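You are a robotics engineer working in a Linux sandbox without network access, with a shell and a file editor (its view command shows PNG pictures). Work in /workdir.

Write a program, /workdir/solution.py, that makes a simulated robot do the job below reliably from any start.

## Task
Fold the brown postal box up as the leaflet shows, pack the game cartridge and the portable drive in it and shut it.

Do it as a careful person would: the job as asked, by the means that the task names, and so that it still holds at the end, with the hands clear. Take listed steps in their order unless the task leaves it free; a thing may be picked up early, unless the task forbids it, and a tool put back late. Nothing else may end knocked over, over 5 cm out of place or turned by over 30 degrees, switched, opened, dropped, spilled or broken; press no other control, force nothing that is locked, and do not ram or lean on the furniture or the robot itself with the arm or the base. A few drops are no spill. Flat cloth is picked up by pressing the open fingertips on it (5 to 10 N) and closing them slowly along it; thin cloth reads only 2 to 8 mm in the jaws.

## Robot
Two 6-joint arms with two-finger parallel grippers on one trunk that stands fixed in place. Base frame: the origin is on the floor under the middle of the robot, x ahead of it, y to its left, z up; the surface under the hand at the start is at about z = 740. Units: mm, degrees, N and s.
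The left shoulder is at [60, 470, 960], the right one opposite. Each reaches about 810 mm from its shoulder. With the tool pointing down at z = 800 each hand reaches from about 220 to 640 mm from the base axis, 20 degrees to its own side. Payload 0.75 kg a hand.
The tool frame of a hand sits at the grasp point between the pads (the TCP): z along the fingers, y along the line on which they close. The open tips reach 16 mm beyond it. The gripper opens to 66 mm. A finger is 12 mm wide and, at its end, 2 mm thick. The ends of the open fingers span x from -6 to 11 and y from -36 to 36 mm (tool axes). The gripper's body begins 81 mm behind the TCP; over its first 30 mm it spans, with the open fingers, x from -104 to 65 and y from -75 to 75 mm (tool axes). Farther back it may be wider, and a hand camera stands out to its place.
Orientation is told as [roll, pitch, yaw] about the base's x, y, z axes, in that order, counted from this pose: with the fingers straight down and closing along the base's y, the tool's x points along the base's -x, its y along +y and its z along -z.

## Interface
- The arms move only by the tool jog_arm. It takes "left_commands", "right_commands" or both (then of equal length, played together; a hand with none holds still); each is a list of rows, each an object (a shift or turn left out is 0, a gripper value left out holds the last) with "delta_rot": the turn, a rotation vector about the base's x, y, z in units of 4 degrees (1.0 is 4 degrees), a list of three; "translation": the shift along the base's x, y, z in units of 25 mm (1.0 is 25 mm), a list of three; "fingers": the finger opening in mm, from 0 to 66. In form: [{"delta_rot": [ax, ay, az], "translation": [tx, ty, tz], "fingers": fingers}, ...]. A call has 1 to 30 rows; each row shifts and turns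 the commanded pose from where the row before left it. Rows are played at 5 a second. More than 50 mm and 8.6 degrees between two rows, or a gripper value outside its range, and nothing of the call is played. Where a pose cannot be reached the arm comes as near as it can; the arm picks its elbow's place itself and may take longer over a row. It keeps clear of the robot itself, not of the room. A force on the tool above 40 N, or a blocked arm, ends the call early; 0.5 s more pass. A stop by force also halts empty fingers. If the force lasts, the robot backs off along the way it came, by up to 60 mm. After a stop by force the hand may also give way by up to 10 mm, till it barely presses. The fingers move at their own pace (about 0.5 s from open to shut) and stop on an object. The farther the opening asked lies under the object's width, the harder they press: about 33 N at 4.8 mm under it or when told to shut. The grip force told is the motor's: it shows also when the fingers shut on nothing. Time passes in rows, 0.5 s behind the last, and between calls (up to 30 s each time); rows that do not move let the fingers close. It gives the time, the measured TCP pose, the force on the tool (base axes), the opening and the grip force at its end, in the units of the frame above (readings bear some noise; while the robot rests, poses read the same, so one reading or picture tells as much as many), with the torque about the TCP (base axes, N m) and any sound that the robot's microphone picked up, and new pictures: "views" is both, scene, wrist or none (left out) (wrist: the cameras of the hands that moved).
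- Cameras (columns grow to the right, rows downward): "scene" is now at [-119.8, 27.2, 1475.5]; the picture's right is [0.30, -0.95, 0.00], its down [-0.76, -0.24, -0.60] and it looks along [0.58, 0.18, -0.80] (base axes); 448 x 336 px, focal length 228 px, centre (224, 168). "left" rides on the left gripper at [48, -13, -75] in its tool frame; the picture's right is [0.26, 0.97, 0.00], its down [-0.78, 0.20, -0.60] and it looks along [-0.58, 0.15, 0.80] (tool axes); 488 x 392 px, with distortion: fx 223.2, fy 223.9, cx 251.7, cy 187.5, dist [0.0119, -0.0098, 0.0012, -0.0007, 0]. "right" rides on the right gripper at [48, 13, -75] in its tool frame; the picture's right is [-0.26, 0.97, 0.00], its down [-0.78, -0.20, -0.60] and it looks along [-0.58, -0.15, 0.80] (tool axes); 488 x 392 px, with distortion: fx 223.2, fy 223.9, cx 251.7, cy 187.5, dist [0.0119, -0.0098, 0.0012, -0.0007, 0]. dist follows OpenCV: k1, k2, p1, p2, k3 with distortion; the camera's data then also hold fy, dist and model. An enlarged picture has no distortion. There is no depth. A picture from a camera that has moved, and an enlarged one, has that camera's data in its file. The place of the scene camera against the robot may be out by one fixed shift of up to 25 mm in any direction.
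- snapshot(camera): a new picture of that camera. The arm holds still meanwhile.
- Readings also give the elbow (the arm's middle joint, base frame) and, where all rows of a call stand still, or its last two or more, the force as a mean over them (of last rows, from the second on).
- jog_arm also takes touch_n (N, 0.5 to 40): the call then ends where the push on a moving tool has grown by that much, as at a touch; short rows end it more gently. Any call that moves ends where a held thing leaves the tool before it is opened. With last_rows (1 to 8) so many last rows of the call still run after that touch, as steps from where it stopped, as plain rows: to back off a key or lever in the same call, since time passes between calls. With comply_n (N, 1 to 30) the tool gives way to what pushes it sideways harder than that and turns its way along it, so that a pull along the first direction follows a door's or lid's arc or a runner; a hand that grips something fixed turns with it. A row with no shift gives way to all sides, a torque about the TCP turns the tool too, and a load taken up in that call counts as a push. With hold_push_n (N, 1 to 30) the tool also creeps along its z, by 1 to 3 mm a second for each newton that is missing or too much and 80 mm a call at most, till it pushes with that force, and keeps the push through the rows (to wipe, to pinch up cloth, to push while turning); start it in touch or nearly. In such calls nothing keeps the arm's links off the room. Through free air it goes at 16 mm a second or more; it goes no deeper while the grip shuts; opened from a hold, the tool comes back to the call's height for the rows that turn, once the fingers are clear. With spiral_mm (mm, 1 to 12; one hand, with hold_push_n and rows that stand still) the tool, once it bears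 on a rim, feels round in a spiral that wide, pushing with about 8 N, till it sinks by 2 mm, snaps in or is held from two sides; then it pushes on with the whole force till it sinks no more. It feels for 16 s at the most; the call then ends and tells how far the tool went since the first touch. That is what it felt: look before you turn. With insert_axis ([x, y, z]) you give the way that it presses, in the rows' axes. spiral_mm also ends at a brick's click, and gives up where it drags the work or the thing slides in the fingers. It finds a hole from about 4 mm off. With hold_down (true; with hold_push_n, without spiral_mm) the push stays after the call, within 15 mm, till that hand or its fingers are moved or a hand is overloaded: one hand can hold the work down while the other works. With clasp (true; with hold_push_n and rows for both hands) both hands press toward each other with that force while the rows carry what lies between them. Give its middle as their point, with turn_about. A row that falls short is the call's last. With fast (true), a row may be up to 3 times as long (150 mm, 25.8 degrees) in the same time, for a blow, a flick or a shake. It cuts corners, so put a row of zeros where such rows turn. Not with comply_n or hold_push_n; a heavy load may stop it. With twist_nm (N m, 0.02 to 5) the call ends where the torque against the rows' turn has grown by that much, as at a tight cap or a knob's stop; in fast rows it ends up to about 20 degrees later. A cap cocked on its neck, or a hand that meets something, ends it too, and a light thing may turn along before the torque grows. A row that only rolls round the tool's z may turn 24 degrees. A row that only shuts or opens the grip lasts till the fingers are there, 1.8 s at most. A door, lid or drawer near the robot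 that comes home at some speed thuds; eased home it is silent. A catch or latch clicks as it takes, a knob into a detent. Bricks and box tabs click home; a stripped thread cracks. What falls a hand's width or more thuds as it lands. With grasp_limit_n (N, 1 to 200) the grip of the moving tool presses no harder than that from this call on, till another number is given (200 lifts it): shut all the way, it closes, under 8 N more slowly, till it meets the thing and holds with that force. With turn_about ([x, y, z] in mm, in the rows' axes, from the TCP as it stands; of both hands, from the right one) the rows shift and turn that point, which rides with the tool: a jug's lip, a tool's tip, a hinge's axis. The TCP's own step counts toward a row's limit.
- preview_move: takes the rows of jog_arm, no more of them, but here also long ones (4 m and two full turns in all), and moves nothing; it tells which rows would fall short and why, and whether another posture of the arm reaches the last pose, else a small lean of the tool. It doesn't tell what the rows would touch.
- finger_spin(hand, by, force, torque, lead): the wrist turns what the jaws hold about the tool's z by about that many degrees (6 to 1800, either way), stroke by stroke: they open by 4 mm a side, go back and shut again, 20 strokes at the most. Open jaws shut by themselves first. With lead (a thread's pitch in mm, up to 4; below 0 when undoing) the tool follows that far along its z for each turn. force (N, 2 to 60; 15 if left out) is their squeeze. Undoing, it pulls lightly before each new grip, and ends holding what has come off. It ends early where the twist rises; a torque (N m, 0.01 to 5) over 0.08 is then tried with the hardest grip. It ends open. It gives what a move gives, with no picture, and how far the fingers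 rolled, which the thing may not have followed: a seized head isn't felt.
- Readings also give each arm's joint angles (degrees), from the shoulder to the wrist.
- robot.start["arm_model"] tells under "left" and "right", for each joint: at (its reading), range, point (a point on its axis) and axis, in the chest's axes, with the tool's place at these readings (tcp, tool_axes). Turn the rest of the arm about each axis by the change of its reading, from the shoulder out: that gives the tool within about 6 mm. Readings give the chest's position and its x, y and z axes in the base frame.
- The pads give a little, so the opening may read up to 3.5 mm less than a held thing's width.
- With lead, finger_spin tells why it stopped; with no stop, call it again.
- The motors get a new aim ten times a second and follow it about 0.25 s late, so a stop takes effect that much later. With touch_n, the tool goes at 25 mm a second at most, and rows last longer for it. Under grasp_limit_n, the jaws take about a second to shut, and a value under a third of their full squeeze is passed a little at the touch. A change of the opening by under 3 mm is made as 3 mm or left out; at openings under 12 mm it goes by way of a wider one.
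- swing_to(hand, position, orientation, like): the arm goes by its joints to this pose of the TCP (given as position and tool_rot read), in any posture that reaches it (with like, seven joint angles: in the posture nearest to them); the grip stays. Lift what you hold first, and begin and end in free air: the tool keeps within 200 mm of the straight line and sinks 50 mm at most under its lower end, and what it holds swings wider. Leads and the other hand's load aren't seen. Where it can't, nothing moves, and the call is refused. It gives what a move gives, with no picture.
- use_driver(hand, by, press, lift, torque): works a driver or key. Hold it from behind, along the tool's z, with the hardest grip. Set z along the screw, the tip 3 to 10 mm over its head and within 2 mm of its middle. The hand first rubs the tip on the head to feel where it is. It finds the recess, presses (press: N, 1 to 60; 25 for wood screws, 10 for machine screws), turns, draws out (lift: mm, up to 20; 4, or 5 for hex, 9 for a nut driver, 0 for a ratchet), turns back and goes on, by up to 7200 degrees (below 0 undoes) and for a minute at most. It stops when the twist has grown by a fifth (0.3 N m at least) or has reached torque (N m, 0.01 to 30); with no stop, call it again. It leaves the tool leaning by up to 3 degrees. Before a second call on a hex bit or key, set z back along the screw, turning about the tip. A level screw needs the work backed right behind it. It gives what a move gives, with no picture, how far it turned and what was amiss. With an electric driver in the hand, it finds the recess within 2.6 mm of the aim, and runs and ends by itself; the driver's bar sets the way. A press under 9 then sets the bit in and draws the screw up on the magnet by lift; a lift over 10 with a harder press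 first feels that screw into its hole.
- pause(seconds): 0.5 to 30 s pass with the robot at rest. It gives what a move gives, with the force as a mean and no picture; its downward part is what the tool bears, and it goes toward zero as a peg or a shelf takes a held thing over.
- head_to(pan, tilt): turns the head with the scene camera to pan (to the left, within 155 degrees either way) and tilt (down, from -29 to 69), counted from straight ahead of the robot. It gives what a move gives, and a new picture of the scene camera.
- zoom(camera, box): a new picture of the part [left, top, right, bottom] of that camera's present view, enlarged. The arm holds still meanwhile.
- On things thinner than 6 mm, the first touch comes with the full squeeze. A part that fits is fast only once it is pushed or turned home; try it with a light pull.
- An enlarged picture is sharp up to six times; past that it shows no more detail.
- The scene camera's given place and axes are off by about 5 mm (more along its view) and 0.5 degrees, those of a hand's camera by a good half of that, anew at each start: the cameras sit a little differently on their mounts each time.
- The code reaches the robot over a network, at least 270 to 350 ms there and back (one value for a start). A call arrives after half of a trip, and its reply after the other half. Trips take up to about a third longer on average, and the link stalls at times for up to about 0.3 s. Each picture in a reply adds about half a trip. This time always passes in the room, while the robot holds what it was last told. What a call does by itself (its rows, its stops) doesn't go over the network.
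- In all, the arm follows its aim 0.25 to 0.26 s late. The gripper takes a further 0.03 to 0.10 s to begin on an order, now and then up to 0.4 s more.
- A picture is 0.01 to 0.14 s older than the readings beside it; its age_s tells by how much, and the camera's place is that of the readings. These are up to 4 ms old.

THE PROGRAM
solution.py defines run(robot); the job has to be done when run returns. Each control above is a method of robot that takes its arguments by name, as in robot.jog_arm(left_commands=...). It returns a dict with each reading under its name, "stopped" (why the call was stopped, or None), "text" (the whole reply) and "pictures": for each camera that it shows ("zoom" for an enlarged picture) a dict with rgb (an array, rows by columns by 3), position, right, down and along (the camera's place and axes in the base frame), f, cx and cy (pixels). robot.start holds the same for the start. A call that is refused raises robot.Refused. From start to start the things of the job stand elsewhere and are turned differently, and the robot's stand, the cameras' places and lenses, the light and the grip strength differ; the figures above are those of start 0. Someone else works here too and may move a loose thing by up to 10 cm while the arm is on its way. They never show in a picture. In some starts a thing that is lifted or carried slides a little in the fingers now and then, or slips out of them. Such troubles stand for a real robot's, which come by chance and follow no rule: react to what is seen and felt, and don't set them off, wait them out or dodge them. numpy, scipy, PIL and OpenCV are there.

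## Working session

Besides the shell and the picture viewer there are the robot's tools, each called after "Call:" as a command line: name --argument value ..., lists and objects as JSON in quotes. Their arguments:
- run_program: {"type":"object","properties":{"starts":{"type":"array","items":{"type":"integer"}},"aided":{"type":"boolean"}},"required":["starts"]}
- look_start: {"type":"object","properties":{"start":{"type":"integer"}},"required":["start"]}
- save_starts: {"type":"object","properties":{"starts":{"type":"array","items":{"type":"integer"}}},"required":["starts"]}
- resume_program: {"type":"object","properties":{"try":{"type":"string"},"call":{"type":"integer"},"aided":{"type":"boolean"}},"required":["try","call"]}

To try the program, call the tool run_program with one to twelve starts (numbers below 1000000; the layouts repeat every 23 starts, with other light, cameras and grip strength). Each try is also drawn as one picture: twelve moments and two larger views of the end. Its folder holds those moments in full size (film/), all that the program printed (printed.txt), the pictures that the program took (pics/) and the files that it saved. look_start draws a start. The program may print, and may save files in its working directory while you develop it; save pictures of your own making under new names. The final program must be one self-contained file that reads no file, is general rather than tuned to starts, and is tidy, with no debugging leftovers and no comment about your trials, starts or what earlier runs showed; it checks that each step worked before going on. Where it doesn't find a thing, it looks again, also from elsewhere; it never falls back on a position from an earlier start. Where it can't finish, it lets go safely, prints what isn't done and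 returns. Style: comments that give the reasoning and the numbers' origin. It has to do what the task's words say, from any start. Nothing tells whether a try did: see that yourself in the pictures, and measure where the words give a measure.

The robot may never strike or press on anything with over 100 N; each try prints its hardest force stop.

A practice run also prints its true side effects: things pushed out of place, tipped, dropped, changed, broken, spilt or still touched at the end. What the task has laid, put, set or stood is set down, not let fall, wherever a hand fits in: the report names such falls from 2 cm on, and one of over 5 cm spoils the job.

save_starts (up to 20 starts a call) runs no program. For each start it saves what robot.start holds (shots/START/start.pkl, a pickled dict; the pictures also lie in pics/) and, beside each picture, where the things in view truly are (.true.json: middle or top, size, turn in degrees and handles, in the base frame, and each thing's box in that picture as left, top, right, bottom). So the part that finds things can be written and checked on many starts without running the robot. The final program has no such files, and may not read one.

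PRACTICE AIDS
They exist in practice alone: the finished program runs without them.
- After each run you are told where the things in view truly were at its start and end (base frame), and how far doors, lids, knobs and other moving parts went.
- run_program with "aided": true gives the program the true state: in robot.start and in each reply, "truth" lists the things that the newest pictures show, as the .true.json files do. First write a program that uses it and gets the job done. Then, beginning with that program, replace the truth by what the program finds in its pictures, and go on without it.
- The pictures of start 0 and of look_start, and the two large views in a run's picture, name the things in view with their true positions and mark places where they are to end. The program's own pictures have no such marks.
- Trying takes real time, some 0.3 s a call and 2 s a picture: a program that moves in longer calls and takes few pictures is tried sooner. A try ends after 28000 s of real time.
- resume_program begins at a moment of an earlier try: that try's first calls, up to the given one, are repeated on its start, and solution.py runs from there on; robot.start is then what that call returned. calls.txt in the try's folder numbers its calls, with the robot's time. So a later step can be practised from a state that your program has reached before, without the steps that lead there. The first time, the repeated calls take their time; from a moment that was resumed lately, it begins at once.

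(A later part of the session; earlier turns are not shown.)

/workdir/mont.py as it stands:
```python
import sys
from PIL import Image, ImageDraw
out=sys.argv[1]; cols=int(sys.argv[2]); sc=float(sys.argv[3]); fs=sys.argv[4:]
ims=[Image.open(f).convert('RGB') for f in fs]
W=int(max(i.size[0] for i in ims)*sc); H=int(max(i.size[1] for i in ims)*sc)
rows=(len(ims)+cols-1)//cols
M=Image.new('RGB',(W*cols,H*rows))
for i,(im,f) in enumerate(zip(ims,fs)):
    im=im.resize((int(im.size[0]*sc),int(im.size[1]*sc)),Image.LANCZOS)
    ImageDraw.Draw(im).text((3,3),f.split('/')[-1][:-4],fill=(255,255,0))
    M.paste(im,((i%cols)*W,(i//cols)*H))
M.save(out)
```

Call:
resume_program --try "runs/022_start20" --call 53 --aided true

```text
start 20: the program ran to its end; ended at 261 s after 74 calls; force stops 1, the hardest at 40 N; side effects: none; picture: runs/023_start20/film.png
truly, at the start (base frame, mm): brown postal box middle [403.0, 299.0, 741.0], turned 0.0 degrees; game cartridge middle [425.0, 71.0, 748.0], turned 82.0 degrees; brown postal box inside top [403.0, 301.0, 743.0], turned 0.0 degrees; portable drive middle [379.0, -37.0, 748.0], turned 175.0 degrees; video lead middle [310.0, -130.0, 743.0]; brown postal box inner wall middle [402.0, 156.0, 741.0], turned to 0.0 degrees (shut 90.0, open 0.0); brown postal box back wall middle [403.0, 387.0, 741.0], turned to -0.0 degrees (shut 90.0, open 0.0); brown postal box left front ear middle [292.0, 209.0, 741.0], turned to -0.0 degrees (shut 90.0, open 0.0); brown postal box lid middle [404.0, 470.0, 741.0], turned to -0.0 degrees (shut 90.0, open 0.0); brown postal box left back ear middle [293.0, 387.0, 741.0], turned to 0.0 degrees (shut 90.0, open 0.0); brown postal box left lid wing middle [304.0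, 473.0, 741.0], turned to 0.0 degrees (shut 90.0, open 0.0); brown postal box wall top middle [402.0, 183.0, 741.0], turned to -0.0 degrees (shut 90.0, open 0.0); video plug middle [430.0, -102.0, 745.0], turned -90.0 degrees; brown postal box front wall middle [403.0, 211.0, 741.0], turned to -0.0 degrees (shut 90.0, open 0.0); brown postal box left side middle [292.0, 299.0, 741.0], turned to -0.0 degrees (shut 90.0, open 0.0); brown postal box lid flap middle [404.0, 549.0, 741.0], turned to 0.0 degrees (shut 90.0, open 0.0)
truly, at the end (base frame, mm): brown postal box middle [494.0, 327.0, 742.0], turned -6.0 degrees; game cartridge middle [425.0, 71.0, 748.0], turned 82.0 degrees; brown postal box inside top [494.0, 329.0, 743.0], turned -6.0 degrees; portable drive middle [379.0, -37.0, 748.0], turned 175.0 degrees; brown postal box left side middle [404.0, 336.0, 765.0], turned to 79.2 degrees (shut 90.0, open 0.0); brown postal box left back ear middle [412.0, 424.0, 765.0], turned to -0.4 degrees (shut 90.0, open 0.0); brown postal box left front ear middle [394.0, 247.0, 765.0], turned to -0.4 degrees (shut 90.0, open 0.0); brown postal box back wall middle [503.0, 415.0, 742.0], turned to -0.1 degrees (shut 90.0, open 0.0); brown postal box front wall middle [485.0, 239.0, 742.0], turned to 0.8 degrees (shut 90.0, open 0.0); brown postal box left lid wing middle [412.0, 511.0, 742.0], turned to 0.3 degrees (shut 90.0, open 0.0); brown postal box wall top middle [482.0, 212.0, 742.0], turned to 0.1 degrees (shut 90.0, open 0.0); brown postal box inner wall middle [480.0, 185.0, 743.0], turned to 0.0 degrees (shut 90.0, open 0.0); brown postal box lid middle [511.0, 498.0, 742.0], turned to 0.1 degrees (shut 90.0, open 0.0); brown postal box right side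 middle [604.0, 316.0, 742.0], turned to 0.6 degrees (shut 90.0, open 0.0); brown postal box right back ear middle [613.0, 403.0, 742.0], turned to 0.4 degrees (shut 90.0, open 0.0); brown postal box right front ear middle [595.0, 227.0, 742.0], turned to 0.8 degrees (shut 90.0, open 0.0)
truly, parts that move: brown postal box inner wall turns from 90 (shut) to 0 (open) degrees: 0 at the start, 0 to 0 on the way, 0 at the end; brown postal box back wall turns from 90 (shut) to 0 (open) degrees: -0 at the start, -1.2 to 0.5 on the way, -0.1 at the end; brown postal box left front ear turns from 90 (shut) to 0 (open) degrees: -0 at the start, -0.4 to -0 on the way, -0.4 at the end; brown postal box lid turns from 90 (shut) to 0 (open) degrees: -0 at the start, -0.1 to 0.1 on the way, 0.1 at the end; brown postal box left back ear turns from 90 (shut) to 0 (open) degrees: 0 at the start, -0.4 to 0.1 on the way, -0.4 at the end; brown postal box left lid wing turns from 90 (shut) to 0 (open) degrees: 0 at the start, 0 to 0.3 on the way, 0.3 at the end; brown postal box wall top turns from 90 (shut) to 0 (open) degrees: -0 at the start, -0 to 0.1 on the way, 0.1 at the end; brown postal box front wall turns from 90 (shut) to 0 (open) degrees: -0 at the start, -0 to 1.5 on the way, 0.8 at the end
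```

```bash
cd /workdir && cat $(ls -dt runs/*/ | head -1)/log.txt | cut -c1-120
```

```text
[61] 100 0 held box=[431, 293, 741],-5,tilt0 left_side=98.9 right_side=0.8 right_front_ear=1.0 
     rest box=[438, 295, 742],-5,tilt0 left_side=58.5 right_side=0.8 right_front_ear=1.0 
     later box=[438, 295, 742],-5,tilt0 left_side=58.5 right_side=0.8 right_front_ear=1.0
[70] 100 10 held box=[435, 298, 741],-6,tilt0 left_side=99.2 right_side=0.8 right_front_ear=0.9 
     rest box=[445, 299, 741],-6,tilt0 left_side=58.5 right_side=0.8 right_front_ear=0.9 
     later box=[445, 299, 741],-6,tilt0 left_side=58.5 right_side=0.8 right_front_ear=0.9
[78] 120 0 held box=[441, 304, 741],-7,tilt0 left_side=119.5 front_wall=0.7 right_side=0.7 right_front_ear=0.8 
     rest box=[464, 304, 742],-6,tilt0 left_side=62.8 right_side=0.7 right_front_ear=0.8 
     later box=[464, 304, 742],-6,tilt0 left_side=62.8 right_side=0.7 right_front_ear=0.8
[86] 120 0 held box=[460, 310, 741],-6,tilt0 left_side=119.4 front_wall=0.7 right_side=0.7 right_front_ear=0.7 
     rest box=[478, 311, 741],-6,tilt0 left_side=64.8 right_side=0.7 right_front_ear=0.7 
     later box=[478, 311, 741],-6,tilt0 left_side=64.8 right_side=0.7 right_front_ear=0.7
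[94] 135 0 held box=[476, 313, 741],-6,tilt0 left_side=134.5 right_side=0.7 right_front_ear=0.7 
     rest box=[492, 316, 742],-5,tilt0 left_side=70.7 right_side=0.7 right_front_ear=0.7 
     later box=[492, 316, 742],-5,tilt0 left_side=70.7 right_side=0.7 right_front_ear=0.7
[103] 135 10 held box=[491, 317, 741],-5,tilt0 left_side=133.8 right_side=0.7 
     rest box=[502, 319, 742],-5,tilt0 left_side=79.8 right_side=0.7 
     later box=[502, 319, 742],-5,tilt0 left_side=79.8 right_side=0.7
[111] 60 0 held box=[498, 318, 742],-5,tilt0 left_side=61.4 right_side=0.7 
     rest box=[498, 317, 741],-5,tilt0 left_side=63.9 right_side=0.7 
     later box=[498, 317, 741],-5,tilt0 left_side=63.9 right_side=0.7
[119] 40 0 held box=[496, 322, 742],-5,tilt0 left_side=42.0 
     rest box=[496, 322, 742],-5,tilt0 left_side=63.3 
     later box=[496, 322, 742],-5,tilt0 left_side=63.3
[127] 100 0 held box=[494, 327, 742],-6,tilt0 left_side=99.9 back_wall=-0.7 front_wall=0.8 right_front_ear=0.8 
     rest box=[494, 327, 742],-6,tilt0 left_side=79.2 front_wall=0.8 right_front_ear=0.8 
     later box=[494, 327, 742],-6,tilt0 left_side=79.2 front_wall=0.8 right_front_ear=0.8
```

```bash
cd /workdir && ls -la . dev runs | head -100 && cat build.py last.sh
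```

```text
.:
total 113952
drwxr-xr-x  7 agent agent      4096 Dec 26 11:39 .
drwxr-xr-x 22 root  root       4096 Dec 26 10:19 ..
-rw-r--r--  1 agent agent        29 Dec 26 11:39 .gitignore
-rw-r--r--  1 agent agent       408 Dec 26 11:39 build.py
-rw-r--r--  1 agent agent 116583485 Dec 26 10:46 cal20.pkl
drwxr-xr-x  2 agent agent      4096 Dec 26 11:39 dev
-rw-r--r--  1 agent agent       974 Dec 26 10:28 geo.py
-rwxr-xr-x  1 agent agent       185 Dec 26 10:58 last.sh
-rw-r--r--  1 agent agent         0 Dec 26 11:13 log.txt
-rw-r--r--  1 agent agent       550 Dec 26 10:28 mont.py
drwxr-xr-x  2 agent agent      4096 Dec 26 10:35 pics
drwxr-xr-x 24 agent agent      4096 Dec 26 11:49 runs
drwxr-xr-x 25 agent agent      4096 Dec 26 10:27 shots
-rw-r--r--  1 agent agent     37358 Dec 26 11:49 solution.py
drwxr-xr-x  3 agent agent      4096 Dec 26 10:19 start0
-rw-r--r--  1 agent agent       472 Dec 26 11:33 t.py
-rw-r--r--  1 agent agent       638 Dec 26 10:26 tab.py

dev:
total 84
drwxr-xr-x 2 agent agent  4096 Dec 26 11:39 .
drwxr-xr-x 7 agent agent  4096 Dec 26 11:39 ..
-rw-r--r-- 1 agent agent  2142 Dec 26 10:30 base.py
-rw-r--r-- 1 agent agent  7435 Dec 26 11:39 ctl.py
-rw-r--r-- 1 agent agent   948 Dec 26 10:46 dbg.py
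-rw-r--r-- 1 agent agent  4157 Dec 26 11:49 devtools.py
-rw-r--r-- 1 agent agent  1424 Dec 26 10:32 e1.py
-rw-r--r-- 1 agent agent  1223 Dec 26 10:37 e2.py
-rw-r--r-- 1 agent agent  1499 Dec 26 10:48 e3.py
-rw-r--r-- 1 agent agent  4197 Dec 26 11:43 fold.py
-rw-r--r-- 1 agent agent  2014 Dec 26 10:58 kin.py
-rw-r--r-- 1 agent agent  1128 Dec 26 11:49 p1.py
-rw-r--r-- 1 agent agent  1299 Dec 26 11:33 p2.py
-rw-r--r-- 1 agent agent  1467 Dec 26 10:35 u.py
-rw-r--r-- 1 agent agent 13835 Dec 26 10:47 vis.py

runs:
total 96
drwxr-xr-x 24 agent agent 4096 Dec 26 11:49 .
drwxr-xr-x  7 agent agent 4096 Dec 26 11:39 ..
drwxr-xr-x  3 agent agent 4096 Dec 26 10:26 002_start1
drwxr-xr-x  4 agent agent 4096 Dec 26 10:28 004_start0
drwxr-xr-x  4 agent agent 4096 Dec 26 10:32 005_start20
drwxr-xr-x  4 agent agent 4096 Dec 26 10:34 006_start20
drwxr-xr-x  4 agent agent 4096 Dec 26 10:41 007_start20
drwxr-xr-x  4 agent agent 4096 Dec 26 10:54 008_start4
drwxr-xr-x  4 agent agent 4096 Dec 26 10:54 008_start6
drwxr-xr-x  4 agent agent 4096 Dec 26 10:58 009_start20
drwxr-xr-x  4 agent agent 4096 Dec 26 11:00 010_start20
drwxr-xr-x  4 agent agent 4096 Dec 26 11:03 011_start20
drwxr-xr-x  4 agent agent 4096 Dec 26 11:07 012_start20
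drwxr-xr-x  4 agent agent 4096 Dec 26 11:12 013_start20
drwxr-xr-x  4 agent agent 4096 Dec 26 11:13 014_start20
drwxr-xr-x  4 agent agent 4096 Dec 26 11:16 015_start20
drwxr-xr-x  4 agent agent 4096 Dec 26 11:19 016_start20
drwxr-xr-x  4 agent agent 4096 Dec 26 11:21 017_start20
drwxr-xr-x  4 agent agent 4096 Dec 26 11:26 018_start20
drwxr-xr-x  4 agent agent 4096 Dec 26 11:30 019_start20
drwxr-xr-x  4 agent agent 4096 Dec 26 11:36 020_start20
drwxr-xr-x  4 agent agent 4096 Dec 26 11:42 021_start20
drwxr-xr-x  4 agent agent 4096 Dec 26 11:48 022_start20
drwxr-xr-x  4 agent agent 4096 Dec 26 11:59 023_start20
import sys,base64,zlib
main=sys.argv[1]; src=''.join(open(f'dev/{f}.py').read()+'\n' for f in ('vis','kin','ctl','fold','dbg','devtools'))
ck=None
if len(sys.argv)>2:
    import pickle
    raw=open(sys.argv[2],'rb').read(); ck=base64.b64encode(zlib.compress(raw)).decode(); print('resume at call',pickle.loads(raw)[0]['calls'])
open('solution.py','w').write(src+f'CK={ck!r}\n'+open(f'dev/{main}.py').read())
#!/bin/bash
# usage: last.sh [cols] [scale] [glob]
D=$(ls -dt runs/*/ | head -1); echo $D; cat $D/log.txt | cut -c1-${W:-260}
python3 mont.py pics/a.png ${1:-4} ${2:-1} $D/${3:-v*.png}
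```

```bash
cd /workdir && cat dev/ctl.py dev/kin.py
```

```text
FRICTION=np.array([0.25,0.55,0.42,0.1,0.1,0.15])
LOWER=np.array([-175,-104,2,-175,-105,-175.]); UPPER_END=np.array([175,70,178,175,126,175.]); UP=np.array([0,0,1.])
STIFFNESS=np.array([0.9,4.6,4.2,0.18,0.65,0.18])
TIP=np.array([3.2,0,16.])
class Halted(Exception): pass
def tool_axes(point,close):
    z=unit(point); y=unit(np.asarray(close,float)-z*(z@close)); return np.c_[np.cross(y,z),y,z]
def tcp_for(tip,R,side=0,opening=0):
    return np.asarray(tip,float)-R@(TIP+[0,side*opening/2,0])
def blend(a,b,t):
    return a[0]+t*(b[0]-a[0]),rotv(t*turn_between(a[1],b[1]))@a[1]
class Hand:
    def __init__(s,name,reply):
        s.name=name; s.offset=np.zeros(6); s.shift=np.zeros(3); s.local=np.zeros(6); s.mount=nominal_mount(name)
        s.read(reply); s.cmd=s.told; s.bias=np.array([0,-0.8,-0.3,0,0,0]); s.sense=np.zeros(6); s.goal=s.q.copy(); s.grip=66.
    def read(s,reply):
        s.told=np.array(reply[s.name+'_position'],float),from_rpy(reply[s.name+'_tool_rot'])
        s.q=joints_of(reply,s.name); q=inverse(s.name,*s.told,s.q)
        if abs(q-s.q).max()<0.6: s.q=(s.q+q)/2
        s.opening=reply[s.name+'_gripper_width']; s.force=np.array(reply[s.name+'_ft_force']); s.squeeze=reply[s.name+'_gripper_force']
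    def pose_at(s,q):
        p,R,_,_=forward(s.name,q+s.offset); return p+s.shift+s.local[:3],rotv(s.local[3:])@R
    @property
    def pose(s): return s.pose_at(s.q)
    def tip(s,side=0):
        p,R=s.pose; return p+R@(TIP+[0,side*s.opening/2,0])
    def joints_for(s,p,R,near=None):
        near=s.q if near is None else near
        return inverse(s.name,p-s.shift-s.local[:3],rotv(-s.local[3:])@R,near+s.offset)-s.offset
    def path(s,poses):
        qs=[]; q=np.array([0,20,100,0,60,0.])
        for i,(p,R,*_) in enumerate(poses):
            q=s.joints_for(p,R,q)
            if q[4]<0: q=(q*[1,1,1,1,-1,1]+[0,0,0,180,0,180]+180)%360-180
            if np.linalg.norm(s.pose_at(q)[0]-p)>0.5: q=q*np.nan
            qs.append(q)
        return np.array(qs)
    def ease(s,poses):
        qs=s.path(poses)
        if np.isnan(qs).any() or (len(qs)>1 and abs(np.diff(qs[:,[3,5]],axis=0)).max()>150): return -99
        return min((qs-LOWER).min(),(UPPER_END-qs).min(),qs[:,4].min()-15,qs[:,2].min()-20)
    def spring(s,q,force,at):
        J=arm_jacobian(s.name,q+s.offset); F=np.asarray(force,float)
        return (J[:3].T@F*180/np.pi+J[3:].T@np.cross(at-s.pose_at(q)[0],F))/1000/STIFFNESS
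    def rows(s,qs,grips):
        rows=[]; prev=s.q
        for q,g in zip(qs,grips):
            s.sense=np.clip(s.sense+(q-prev)/0.1,-1,1) if rows else np.clip(s.sense+np.sign(q-prev)*np.maximum(abs(q-prev)-0.06,0)/0.08,-1,1); prev=q
            p,R,_,_=forward(s.name,q+s.bias+FRICTION*s.sense)
            d,w=p-s.cmd[0],turn_between(s.cmd[1],R); k=min(1,49/(np.linalg.norm(d)+1e-9),8.5/(np.linalg.norm(w)+1e-9)); d,w=d*k,w*k
            s.cmd=(s.cmd[0]+d,rotv(w)@s.cmd[1]); row={'translation':(d/25).tolist(),'delta_rot':(w/4).tolist()}
            if g is not None: row['fingers']=s.grip=float(np.clip(g,0,66))
            rows.append(row)
        s.goal=prev
        return rows
    def learn(s,gain=0.5):
        s.bias=np.clip(s.bias+gain*np.clip(s.goal-s.q,-1,1),-2.5,2.5)
class Rig:
    def __init__(s,robot):
        s.robot=robot; s.calls=0; s.hands={n:Hand(n,robot.start) for n in('left','right')}; s.left,s.right=s.hands['left'],s.hands['right']; s.last=robot.start
    def call(s,name,**k):
        r=getattr(s.robot,name)(**k); s.calls+=1
        if 'left_position' in r:
            for h in s.hands.values(): h.read(r)
            s.last=r
        return r
    def play(s,hand,qs,grips=None,learn=True,**k):
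        grips=[None]*len(qs) if grips is None else list(grips)
        for i in range(0,len(qs),30):
            final=i+30>=len(qs)
            r=s.call('jog_arm',**{hand.name+'_commands':hand.rows(qs[i:i+30],grips[i:i+30])},**{a:b for a,b in k.items() if final or a!='views'})
            trouble=r['stopped'] or next((f'{a}: {b}' for a,b in r.items() if 'out of reach' in a),None)
            if trouble:
                hand.cmd=hand.told; hand.sense[:]=0; raise Halted(trouble)
            if learn: hand.learn()
        return r
    def follow(s,hand,poses,grips=None,**k):
        qs=[]; q=hand.q
        for p,R,*push in poses:
            q=hand.joints_for(p,R,q); qs.append(q+hand.spring(q,*push) if push else q)
        return s.play(hand,qs,grips,**k)
    def line(s,hand,p,R=None,grip=None,step=25,turn=6,**k):
        a=hand.pose; b=(np.asarray(p,float),a[1] if R is None else R)
        n=int(max(np.linalg.norm(b[0]-a[0])/step,np.linalg.norm(turn_between(a[1],b[1]))/turn))+1
        return s.follow(hand,[blend(a,b,(i+1)/n) for i in range(n)],[grip]*n,**k)
    def swing(s,hand,p,R,grip=None,**k):
        q=hand.path([(np.asarray(p,float),R)])[0]; n=1
        while True:
            qs=np.linspace(hand.q,q,n+1); P=[forward(hand.name,x)[:2] for x in qs]
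            if all(np.linalg.norm(b[0]-a[0])<36 and np.linalg.norm(turn_between(a[1],b[1]))<7.2 for a,b in zip(P,P[1:])): break
            n+=1
        return s.play(hand,qs[1:],[grip]*n,**k)
    def sync(s,hand):
        p,R=hand.cmd; q=hand.q.copy()
        if hand.name=='left': q[[0,3,5]]*=-1
        s.call('swing_to',hand=hand.name,position=p.tolist(),orientation=Rot.from_matrix(R@DOWN.T).as_euler('xyz',degrees=True).tolist(),like=np.insert(q,2,0).tolist())
    def settle(s,hand,p,R,tol=1.0,tries=3):
        for _ in range(tries):
            if np.linalg.norm(hand.pose[0]-p)<tol: break
            s.follow(hand,[(p,R)])
    def wrist_view(s,hand,reply=None):
        reply=reply or s.call('snapshot',camera=hand.name)
        v=View(reply['pictures'][hand.name]); p,R=hand.pose
        v.p,v.R,v.anchor=p+R@hand.mount[0],R@hand.mount[1],p.copy(); hide_fingers(v,p,R,hand.opening)
        return v
    def calibrate(s,hand,box,poses,free_box):
        seen=[]
        for p,R in poses:
            s.swing(hand,p,R,grip=66); r=s.call('snapshot',camera=hand.name)
            if not seen:
                *hand.mount,quality,_=calibrate_mount(hand.name,r['pictures'][hand.name],hand.opening)
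            v=s.wrist_view(hand,r); first=not seen
            _,info=fit([v],box,np.zeros(6),np.zeros(len(NAMES)),[12,12,12,4,4,4] if first else [4,4,4,2,2,2],(45,30,18,10,5,3) if first else (20,10,5,3))
            seen.append((hand.q.copy(),v.anchor,v.R@hand.mount[1].T,np.hypot(info['sd'][-6:],[.4,.4,.4,.15,.15,.15])))
            x=np.r_[hand.offset,hand.shift]; prior=np.array([1,1,1,2.5,2.5,2.5,15,15,15.])
            for _ in range(3):
                H=np.diag(1/prior**2); g=-x/prior**2
                for q,p,R,sd in seen:
                    pf,Rf,_,_=forward(hand.name,q+x[:6]); J=np.c_[arm_jacobian(hand.name,q+x[:6]),np.eye(6)[:,:3]]/sd[:,None]
                    e=np.r_[p-pf-x[6:],turn_between(Rf,R)]/sd; H+=J.T@J; g+=J.T@e
                x=x+np.linalg.solve(H,g)
            hand.offset,hand.shift=x[:6],x[6:]
            hand.local[:]=0; log('cal',hand.name,info['n'],info['share'],x,e*sd)
    def look(s,hand,box,box_sd=(2,2,1),q_sd=None,radii=(14,8,4,3),cam_sd=(1,1,1,.4,.4,.4),tag=''):
        v=s.wrist_view(hand); qs=np.zeros(len(NAMES))
        for n,sd in (q_sd or {}).items(): qs[IDX[n]]=sd
        new,info=fit([v],box,[box_sd[0],box_sd[1],0,0,0,box_sd[2]],qs,cam_sd,radii)
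        hand.local+=info['x'][-6:]
        show(tag,v,new,info); s.info=info
        return new
DOWN=np.diag([-1.,1.,-1.])
def from_rpy(rpy): return Rot.from_euler('xyz',rpy,degrees=True).as_matrix()@DOWN
def turn_between(A,B): return Rot.from_matrix(B@A.T).as_rotvec(degrees=True)
SHOULDER={'left':np.array([60,470,960.]),'right':np.array([60,-470,960.])}
FLANGE=np.array([[0,0,1],[0,1,0],[-1,0,0.]])
UPPER=np.hypot(60,300); FORE=300.; HAND=199.7
def _rx(a): c,s=np.cos(np.radians(a)),np.sin(np.radians(a)); return np.array([[1,0,0],[0,c,-s],[0,s,c]])
def _ry(a): c,s=np.cos(np.radians(a)),np.sin(np.radians(a)); return np.array([[c,0,s],[0,1,0],[-s,0,c]])
def _rz(a): c,s=np.cos(np.radians(a)),np.sin(np.radians(a)); return np.array([[c,-s,0],[s,c,0],[0,0,1]])
def joints_of(reply,hand):
    q=np.delete(np.array(reply[hand+'_joint angles'],float),2)
    if hand=='left': q[[0,3,5]]*=-1
    return q
def forward(hand,q):
    p=SHOULDER[hand].copy(); R=_rz(q[0]); A=[R[:,2]]; P=[p]
    for turn,ax,a,d in ((_ry,1,q[1],[60,0,300]),(_ry,1,q[2]-90,[200,0,0]),(_rx,0,q[3],[100,0,0]),(_ry,1,q[4],[104.7,0,0]),(_rx,0,q[5],[95,0,0])):
        A.append(R[:,ax]); P.append(p); R=R@turn(a); p=p+R@d
    return p,R@FLANGE,np.array(A),np.array(P)
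def arm_jacobian(hand,q):
    p,_,A,P=forward(hand,q); return np.r_[np.cross(A,p-P).T*np.pi/180,A.T]
def inverse(hand,p,R,near):
    w=p-HAND*R[:,2]-SHOULDER[hand]; r=np.hypot(w[0],w[1]); L=min(np.hypot(r,w[2]),UPPER+FORE-0.01)
    q0=np.degrees(np.arctan2(w[1],w[0]))
    lift=np.arctan2(w[2],r)+np.arccos((UPPER**2+L*L-FORE**2)/(2*UPPER*L))
    q1=np.degrees(np.arctan2(300,60)-lift)
    bend=np.degrees(np.arccos((L*L-UPPER**2-FORE**2)/(2*UPPER*FORE)))
    q2=bend+90-np.degrees(np.arctan2(300,60))
    M=(_rz(q0)@_ry(q1+q2-90)).T@R@FLANGE.T
    q4=np.degrees(np.arccos(np.clip(M[0,0],-1,1))); q3=np.degrees(np.arctan2(M[1,0],-M[2,0])); q5=np.degrees(np.arctan2(M[0,1],M[0,2]))
    options=[np.array([q0,q1,q2,q3,q4,q5]),np.array([q0,q1,q2,q3+180,-q4,q5+180])]
    options=[(q+180)%360-180 for q in options]
    return min(options,key=lambda q:abs(q-near)@[1,1,1,3,1,1])
```

```bash
cd /workdir && cat dev/vis.py
```

```text
import numpy as np, cv2
from scipy.spatial.transform import Rotation as Rot
from scipy.ndimage import gaussian_filter1d

TABLE=740.0
HALF_T=1.5
def mirror(pts): return [(-x,y) for x,y in reversed(pts)]
def symmetric(pts): return list(pts)+mirror(pts)
SIDE=[(86.5,-60.7),(134.6,-60.7),(134.6,60.7),(86.5,60.7)]
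FRONT_EAR=[(89.7,-60.7),(89.7,-119.2),(122.6,-119.2),(132.6,-99.0),(132.6,-60.7)]
BACK_EAR=[(132.5,60.7),(132.5,97.0),(122.5,117.0),(89.1,117.0),(89.1,60.7)]
WING=[(82.1,117.8),(90.0,120.0),(97.9,125.4),(105.8,134.2),(113.7,146.4),(121.7,162.6),(121.7,208.4),(82.1,223.5)]
# name: parent, a point on the crease, its direction, outline (anticlockwise)
PANELS={
 'base':(None,(0,0),(1,0),symmetric([(86.5,-64),(86.5,64)])),
 'side-':('base',(-86.5,0),(0,1),mirror(SIDE)),
 'side+':('base',(86.5,0),(0,-1),SIDE),
 'front ear-':('side-',(0,-60.7),(-1,0),mirror(FRONT_EAR)),
 'front ear+':('side+',(0,-60.7),(-1,0),FRONT_EAR),
 'back ear-':('side-',(0,60.7),(1,0),mirror(BACK_EAR)),
 'back ear+':('side+',(0,60.7),(1,0),BACK_EAR),
 'front':('base',(0,-64),(-1,0),symmetric([(87.7,-112.1),(87.7,-64)])),
 'top':('front',(0,-112.1),(-1,0),symmetric([(83.8,-119.1),(83.8,-112.1)])),
 'inner':('top',(0,-119.1),(-1,0),symmetric([(29.7,-163.4),(31.8,-166.3),(63.1,-166.3),(65.2,-163.4),(81.1,-163.4),(83.8,-119.1)])),
 'back':('base',(0,64),(1,0),symmetric([(86.3,64),(86.3,112.1)])),
 'lid':('back',(0,112.1),(1,0),symmetric([(82.1,112.1),(82.1,230.2)])),
 'wing-':('lid',(-82.1,0),(0,1),mirror(WING)),
 'wing+':('lid',(82.1,0),(0,-1),WING),
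 'flap':('lid',(0,230.2),(1,0),symmetric([(77.2,230.2),(65.3,269.4)])),
}
SLOT=[(29.4,-57.9),(29.4,-54.0),(65.4,-54.0),(65.4,-57.9)]
NAMES=list(PANELS); IDX={n:i for i,n in enumerate(NAMES)}
PARENT=[IDX.get(PANELS[n][0],-1) for n in NAMES]
PIVOT=np.array([(*PANELS[n][1],0) for n in NAMES],float)
AXIS=np.array([(*PANELS[n][2],0) for n in NAMES],float)
def _moved_by():
    m=np.zeros((len(NAMES),len(NAMES)),bool)
    for k in range(1,len(NAMES)):
        m[k]=m[PARENT[k]]; m[k,k]=True
    return m
MOVED_BY=_moved_by()
RES=4; X0,Y0=-150,-180
def _raster():
    lab=np.full((470*RES,300*RES),255,np.uint8)
    def fill(poly,v): cv2.fillPoly(lab,[np.round((np.array(poly)-(X0,Y0))*RES*8-4).astype(np.int32)],v,shift=3)
    for k,n in enumerate(NAMES): fill(PANELS[n][3],k)
    fill(SLOT,255); fill(mirror(SLOT),255)
    return lab
LABEL=_raster()
GAP=[cv2.distanceTransform((LABEL!=k).astype(np.uint8),cv2.DIST_L2,3)[::2,::2]/RES for k in range(len(NAMES))]
def lookup(img,xy,res):
    i=((xy[...,1]-Y0)*res).astype(int).clip(0,img.shape[0]-1); j=((xy[...,0]-X0)*res).astype(int).clip(0,img.shape[1]-1)
    return img[i,j]
def _samples(step=3.0):
    out=[]
    polys=[(k,PANELS[n][3]) for k,n in enumerate(NAMES)]+[(0,SLOT),(0,mirror(SLOT))]
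    e=0
    for k,poly in polys:
        for a,b in zip(poly,poly[1:]+poly[:1]):
            a,b=np.array(a,float),np.array(b,float); L=np.linalg.norm(b-a); t=(b-a)/L; n=np.array([t[1],-t[0]])
            cnt=max(1,int(round(L/step)))
            for s in (np.arange(cnt)+.5)/cnt:
                p=a+s*(b-a); nb=lookup(LABEL,p+0.7*n,RES)
                out.append((k,-1 if nb==255 else nb,*p,0,*t,0,*n,0,e))
            e+=1
    o=np.array(out,float)
    return o[:,0].astype(int),o[:,1].astype(int),o[:,2:5],o[:,5:8],o[:,8:11],o[:,11].astype(int)
S_PANEL,S_NEXT,S_POINT,S_TANGENT,S_OUT,S_EDGE=_samples()

def rotv(v): return Rot.from_rotvec(v,degrees=True).as_matrix()
def unit(v): return np.asarray(v,float)/np.linalg.norm(v,axis=-1,keepdims=True)

class Box:
    def __init__(s,x,y,yaw):
        s.p=np.array([x,y,TABLE+HALF_T]); s.R=rotv([0,0,yaw]); s.q=np.zeros(len(NAMES))
    def copy(s):
        b=Box(0,0,0); b.p,b.R,b.q=s.p.copy(),s.R.copy(),s.q.copy(); return b
    def __getitem__(s,n): return s.q[IDX[n]]
    def __setitem__(s,n,v): s.q[IDX[n]]=v
    @property
    def yaw(s): return np.degrees(np.arctan2(s.R[1,0],s.R[0,0]))
    def frames(s):
        Rs=np.empty((len(NAMES),3,3)); ps=np.empty((len(NAMES),3)); Rs[0],ps[0]=s.R,s.p
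        turns=rotv(AXIS*s.q[:,None])
        for k in range(1,len(NAMES)):
            j=PARENT[k]; Rs[k]=Rs[j]@turns[k]; ps[k]=ps[j]+(Rs[j]-Rs[k])@PIVOT[k]
        return Rs,ps
    def at(s,name,pt):
        Rs,ps=s.frames(); k=IDX[name]; return np.asarray(pt,float)@Rs[k].T+ps[k]

class View:
    def __init__(s,pic):
        s.rgb=np.asarray(pic['rgb'],np.float32); s.p=np.array(pic['position'],float)
        u,_,vt=np.linalg.svd(np.c_[pic['right'],pic['down'],pic['along']]); s.R=u@vt
        s.f=np.array([pic['f'],pic.get('fy',pic['f'])]); s.c=np.array([pic['cx'],pic['cy']]); s.dist=np.array(pic.get('dist',np.zeros(5)),float)
        s.size=np.array(s.rgb.shape[1::-1]); s.hidden=np.zeros(s.rgb.shape[:2],np.uint8)
        s.grey=s.rgb.mean(-1)
        r,b=s.rgb[...,0],s.rgb[...,2]; ratio=(r+1)/(b+1); plain=(s.grey>70)&(ratio<1.25)&(ratio>0.8)
        s.cast=np.median(ratio[plain]) if plain.sum()>500 else 1.0
        s.brown=r-s.cast*b
    def depth(s,P): return (P-s.p)@s.R[:,2]
    def project(s,P):
        d=(np.asarray(P,float)-s.p)@s.R; z=np.maximum(d[...,2],1e-3); x,y=(d[...,0]/z).clip(-50,50),(d[...,1]/z).clip(-50,50)
        k1,k2,p1,p2,_=s.dist; r2=np.minimum(x*x+y*y,2.5); g=1+k1*r2+k2*r2*r2
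        return np.stack([x*g+2*p1*x*y+p2*(r2+2*x*x),y*g+p1*(r2+2*y*y)+2*p2*x*y],-1)*s.f+s.c
    def rays(s,uv):
        K=np.array([[s.f[0],0,s.c[0]],[0,s.f[1],s.c[1]],[0,0,1]])
        xy=cv2.undistortPoints(np.asarray(uv,float).reshape(-1,1,2),K,s.dist)[:,0]
        return np.c_[xy,np.ones(len(xy))]@s.R.T
    def on_plane(s,uv,z):
        d=s.rays(uv); return s.p+d*((z-s.p[2])/d[:,2])[:,None]
    def sample(s,img,uv,mode=cv2.INTER_LINEAR):
        uv=(np.asarray(uv)-0.5).astype(np.float32)
        if uv.ndim==2: return cv2.remap(img,uv[:,None,0],uv[:,None,1],mode,borderMode=cv2.BORDER_REPLICATE)[:,0]
        return cv2.remap(img,uv[...,0],uv[...,1],mode,borderMode=cv2.BORDER_REPLICATE)
    def open_at(s,uv,rim=2):
        inside=((uv>rim)&(uv<s.size-rim)).all(-1)
        return inside&(s.sample(s.hidden,uv.clip(0,s.size),cv2.INTER_NEAREST)==0)
    def hide(s,pts,grow=3):
        pts=pts[s.depth(pts)>3]
        if len(pts)<3: return
        hull=cv2.convexHull(s.project(pts).clip(-4000,4000).astype(np.int32))
        cv2.fillConvexPoly(s.hidden,hull,1); cv2.polylines(s.hidden,[hull],True,1,2*grow+1)
    def gradient(s,P,n):
        """How far an image point moves along n for a shift of P."""
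        d=(P-s.p)@s.R; z=d[:,2]; m=n*s.f
        return np.c_[m[:,0]/z,m[:,1]/z,-(m[:,0]*d[:,0]+m[:,1]*d[:,1])/z**2]@s.R.T

def finger_points(side,opening):
    rows=[(16,-1.5,8,0,2.8),(-20,-14,16.2,3.1,15.5),(-38,-20,22,4.7,22),(-52,-28,31,6,26),(-64,-26,29,7,26),(-85,-18,22,7,26)]
    return np.array([(x,side*(opening/2+y),z) for z,x0,x1,y0,y1 in rows for x in (x0,x1) for y in (y0,y1)],float)
def hide_fingers(view,p,R,opening,grow=3):
    for side in (-1,1):
        f=finger_points(side,opening)@R.T+p
        view.hide(f[:12],grow); view.hide(f[8:],grow+6)

def cast(view,Rs,ps,P,own):
    """For rays through P: is another panel in front of it, is one behind it."""
    front=np.zeros(len(P),bool); behind=np.zeros(len(P),bool); L=np.linalg.norm(P-view.p,axis=1)
    for k in range(len(NAMES)):
        o=Rs[k].T@(view.p-ps[k]); d=(P-view.p)@Rs[k]; dz=np.where(abs(d[:,2])<1e-6,1e-6,d[:,2])
        for z in (HALF_T,-HALF_T):
            t=((z-o[2])/dz).clip(-1,20); gap=lookup(GAP[k],o[:2]+t[:,None]*d[:,:2],RES/2)
            hit=(gap<0.5)&(t>0)&(own!=k)
            front|=hit&((t-1)*L<-2.0); behind|=hit&((t-1)*L>=-2.0)&(z*o[2]>0)
    return front,behind

def edges(view,box,use=None):
    Rs,ps=box.frames(); R=Rs[S_PANEL]
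    eye=np.einsum('kji,kj->ki',Rs,view.p-ps); face=np.sign(eye[:,2]); sf=face[S_PANEL]
    local=S_POINT+np.outer(sf*HALF_T,[0,0,1])
    sight=unit(eye[S_PANEL]-local)
    crease=S_NEXT>=0; turned=crease&(face[S_NEXT]!=sf)
    # at a crease the outline is the rounded back of the fold
    T=S_TANGENT; side=unit(np.cross(T,sight)+1e-9); side*=np.sign((side*S_OUT).sum(1))[:,None]
    local=np.where(turned[:,None],S_POINT+HALF_T*side,local)
    P=np.einsum('nij,nj->ni',R,local)+ps[S_PANEL]; Tw=np.einsum('nij,nj->ni',R,T); Ow=np.einsum('nij,nj->ni',R,side)
    uv=view.project(P); ok=(view.depth(P)>15)&(abs(sight[:,2])>0.1)&(~crease|turned&(sf<0))
    if use is not None: ok&=use[S_PANEL]
    ok&=view.open_at(uv)
    i=np.flatnonzero(ok)
    front,behind=cast(view,Rs,ps,P[i]+1.0*Ow[i],S_PANEL[i])
    front|=cast(view,Rs,ps,P[i]-1.5*Ow[i],S_PANEL[i])[0]
    i,behind=i[~front],behind[~front]
    t=view.project(P[i]+0.5*Tw[i])-uv[i]; n=unit(np.c_[t[:,1],-t[:,0]]+1e-9)
    n*=np.sign(((view.project(P[i]+0.5*Ow[i])-uv[i])*n).sum(1))[:,None]
    cut_seen=((sight[i]*S_OUT[i]).sum(1)>0.15)&~crease[i]
    return dict(i=i,local=local[i],P=P[i],uv=uv[i],n=n,faint=behind&~cut_seen,weight=(np.linalg.norm(t,axis=1)*6/4).clip(0.1,1))

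def find_edges(view,e,radius,keep=3):
    s=np.arange(-radius-3,radius+3.1,0.5); X=e['uv'][:,None]+s[None,:,None]*e['n'][:,None]
    c=view.sample(view.brown,X); g=view.sample(view.grey,X)
    inner=np.roll(gaussian_filter1d(c,3,axis=1),5,axis=1); inner_g=np.roll(gaussian_filter1d(g,3,axis=1),5,axis=1)
    is_card=(inner/(inner_g+5)-0.12).clip(0,0.1)*10
    fall=-gaussian_filter1d(c,2,axis=1,order=1)*5/(np.maximum(inner,0)+6)
    step=abs(gaussian_filter1d(g,2,axis=1,order=1))*5/(inner_g+15)*3
    score=np.where(e['faint'][:,None],step,fall)*is_card
    a,b,d=score[:,:-2],score[:,1:-1],score[:,2:]
    peak=(b>a)&(b>=d)&(b>0.2)&(abs(s[1:-1])<=radius)&view.open_at(X[:,1:-1])
    where=s[1:-1]+0.25*(a-d)/np.minimum(a-2*b+d,-1e-6)
    value=np.where(peak,np.minimum(b,0.6)/0.6,0)
    best=np.argsort(-value*(1-0.5*abs(where)/radius),axis=1)[:,:keep]
    return np.take_along_axis(where,best,1),np.take_along_axis(value,best,1)

def jacobian(view,box,e,frames):
    Rs,ps=frames; k=S_PANEL[e['i']]; P=np.einsum('nij,nj->ni',Rs[k],e['local'])+ps[k]
    g=view.gradient(P,e['n']); rad=np.pi/180
    axes=np.einsum('kij,kj->ki',Rs,AXIS); pivots=np.einsum('kij,kj->ki',Rs,PIVOT)+ps
    Jq=(np.cross(axes[None],P[:,None]-pivots[None])*g[:,None]).sum(-1)*MOVED_BY[k]*rad
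    Jbox=np.c_[g,np.cross(P-box.p,g)*rad]
    Jcam=-np.c_[g,np.cross(P-view.anchor,g)*rad]
    return P,np.c_[Jbox,Jq],Jcam

def fit(views,box,box_sd,q_sd,cam_sd,radii=(20,10,5,3),use=None):
    """views share one camera correction (shift, turn about views[0].anchor)."""
    box=box.copy(); nq=len(NAMES); sd=np.r_[box_sd,q_sd,cam_sd].clip(1e-3,None); x=np.zeros(len(sd)); H=np.diag(1/sd**2)
    for radius in radii:
        found=[]
        for v in views:
            e=edges(v,box,use)
            if len(e['i']): found.append((v,e,*find_edges(v,e,radius)))
        if not found: return box,dict(n=0,good=0,share=0,sd=sd,x=x,found=[])
        for width in radius*np.array([0.7,0.55,0.42,0.33,0.25,0.2]):
            H=np.diag(1/sd**2); g=-x/sd**2; frames=box.frames(); res=[]
            for v,e,where,value in found:
                P,Jb,Jc=jacobian(v,box,e,frames); J=np.c_[Jb,Jc]
                r=where-((v.project(P)-e['uv'])*e['n']).sum(1)[:,None]
                like=value/(1+(r/width)**2)**2; tot=like.sum(1)
                rr=(like*r).sum(1)/(tot+1e-9); w=np.minimum(tot,1)*e['weight']/(2.5*width)**2
                H+=J.T@(J*w[:,None]); g+=J.T@(w*rr); res.append(((abs(r)<1.5)&(value>0)).any(1))
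            dx=np.linalg.solve(H,g); x+=dx
            box.p+=dx[:3]; box.R=rotv(dx[3:6])@box.R; box.q+=dx[6:6+nq]
            turn=rotv(dx[-3:])
            for v in views:
                v.p=v.anchor+dx[-6:-3]+turn@(v.p-v.anchor); v.R=turn@v.R; v.anchor=v.anchor+dx[-6:-3]
    good=np.concatenate(res); clear=np.concatenate([~f[1]['faint'] for f in found]); panel=np.concatenate([S_PANEL[f[1]['i']] for f in found])
    return box,dict(n=len(good),good=good.sum(),share=good[clear].mean() if clear.any() else 0,sd=np.sqrt(np.diag(np.linalg.inv(H))),x=x,found=found,
                    per_panel=(np.bincount(panel,good,nq),np.bincount(panel,minlength=nq)))

MOUNT_AT=np.array([48.2,12.77,-74.5])
def nominal_mount(hand):
    sg=-1 if hand=='left' else 1
    along=unit([-0.5768,-0.1527*sg,0.8025]); right=np.array([-0.2558*sg,0.9667,0]); right=unit(right-along*(right@along))
    return MOUNT_AT*[1,sg,1],np.c_[right,np.cross(along,right),along]
def calibrate_mount(hand,pic,opening):
    v=View(pic); v.p,v.R=nominal_mount(hand); P=[];T=[];I=[]
    for side in (-1,1):
        at=lambda x,y,z:np.array([x,side*(opening/2+y),z])
        near,far,outer=at(8,-0.12,16),at(-1.53,-0.12,16),at(8,2.7,16)
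        for a,b,ts in ((near,far,np.linspace(.2,.8,7)),(far,at(-23.89,5.73,-50),np.linspace(.04,.85,24)),(outer,at(16.17,15.51,-20),np.linspace(.04,.8,20))):
            P+=[a+t*(b-a) for t in ts]; T+=[unit(b-a)]*len(ts); I+=[at(2,8,-5)]*len(ts)
    P,T,I=np.array(P),np.array(T),np.array(I); sd=np.array([2.5,2.5,2.5,.3,.3,.3]); x=np.zeros(6)
    for radius in (22,14,8,4,2.5,2):
        uv=v.project(P); t=v.project(P+T)-uv; n=unit(np.c_[t[:,1],-t[:,0]]); n*=np.sign(((uv-v.project(I))*n).sum(1))[:,None]
        s=np.arange(-radius-3,radius+3.1,0.5); prof=v.sample(v.grey,uv[:,None]+s[None,:,None]*n[:,None])
        d=gaussian_filter1d(prof,1.6,axis=1,order=1)*(abs(s)<=radius+0.5); k=d.argmax(1).clip(1,len(s)-2); i=np.arange(len(k))
        a,b,c=d[i,k-1],d[i,k],d[i,k+1]; off=s[k]+0.25*(a-c)/np.minimum(a-2*b+c,-1e-6); ok=(b>3)&(abs(off)<radius)
        for _ in range(5):
            r=off-((v.project(P)-uv)*n).sum(1); g=v.gradient(P,n); J=-np.c_[g,np.cross(P-v.p,g)*np.pi/180]
            w=ok/(1+(r/max(0.5,radius/4))**2)/0.25
            dx=np.linalg.solve(J.T@(J*w[:,None])+np.diag(1/sd**2),J.T@(w*r)-x/sd**2); x+=dx; v.p=v.p+dx[:3]; v.R=rotv(dx[3:])@v.R
    return v.p,v.R,(ok&(abs(r)<0.7)).mean(),x
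```

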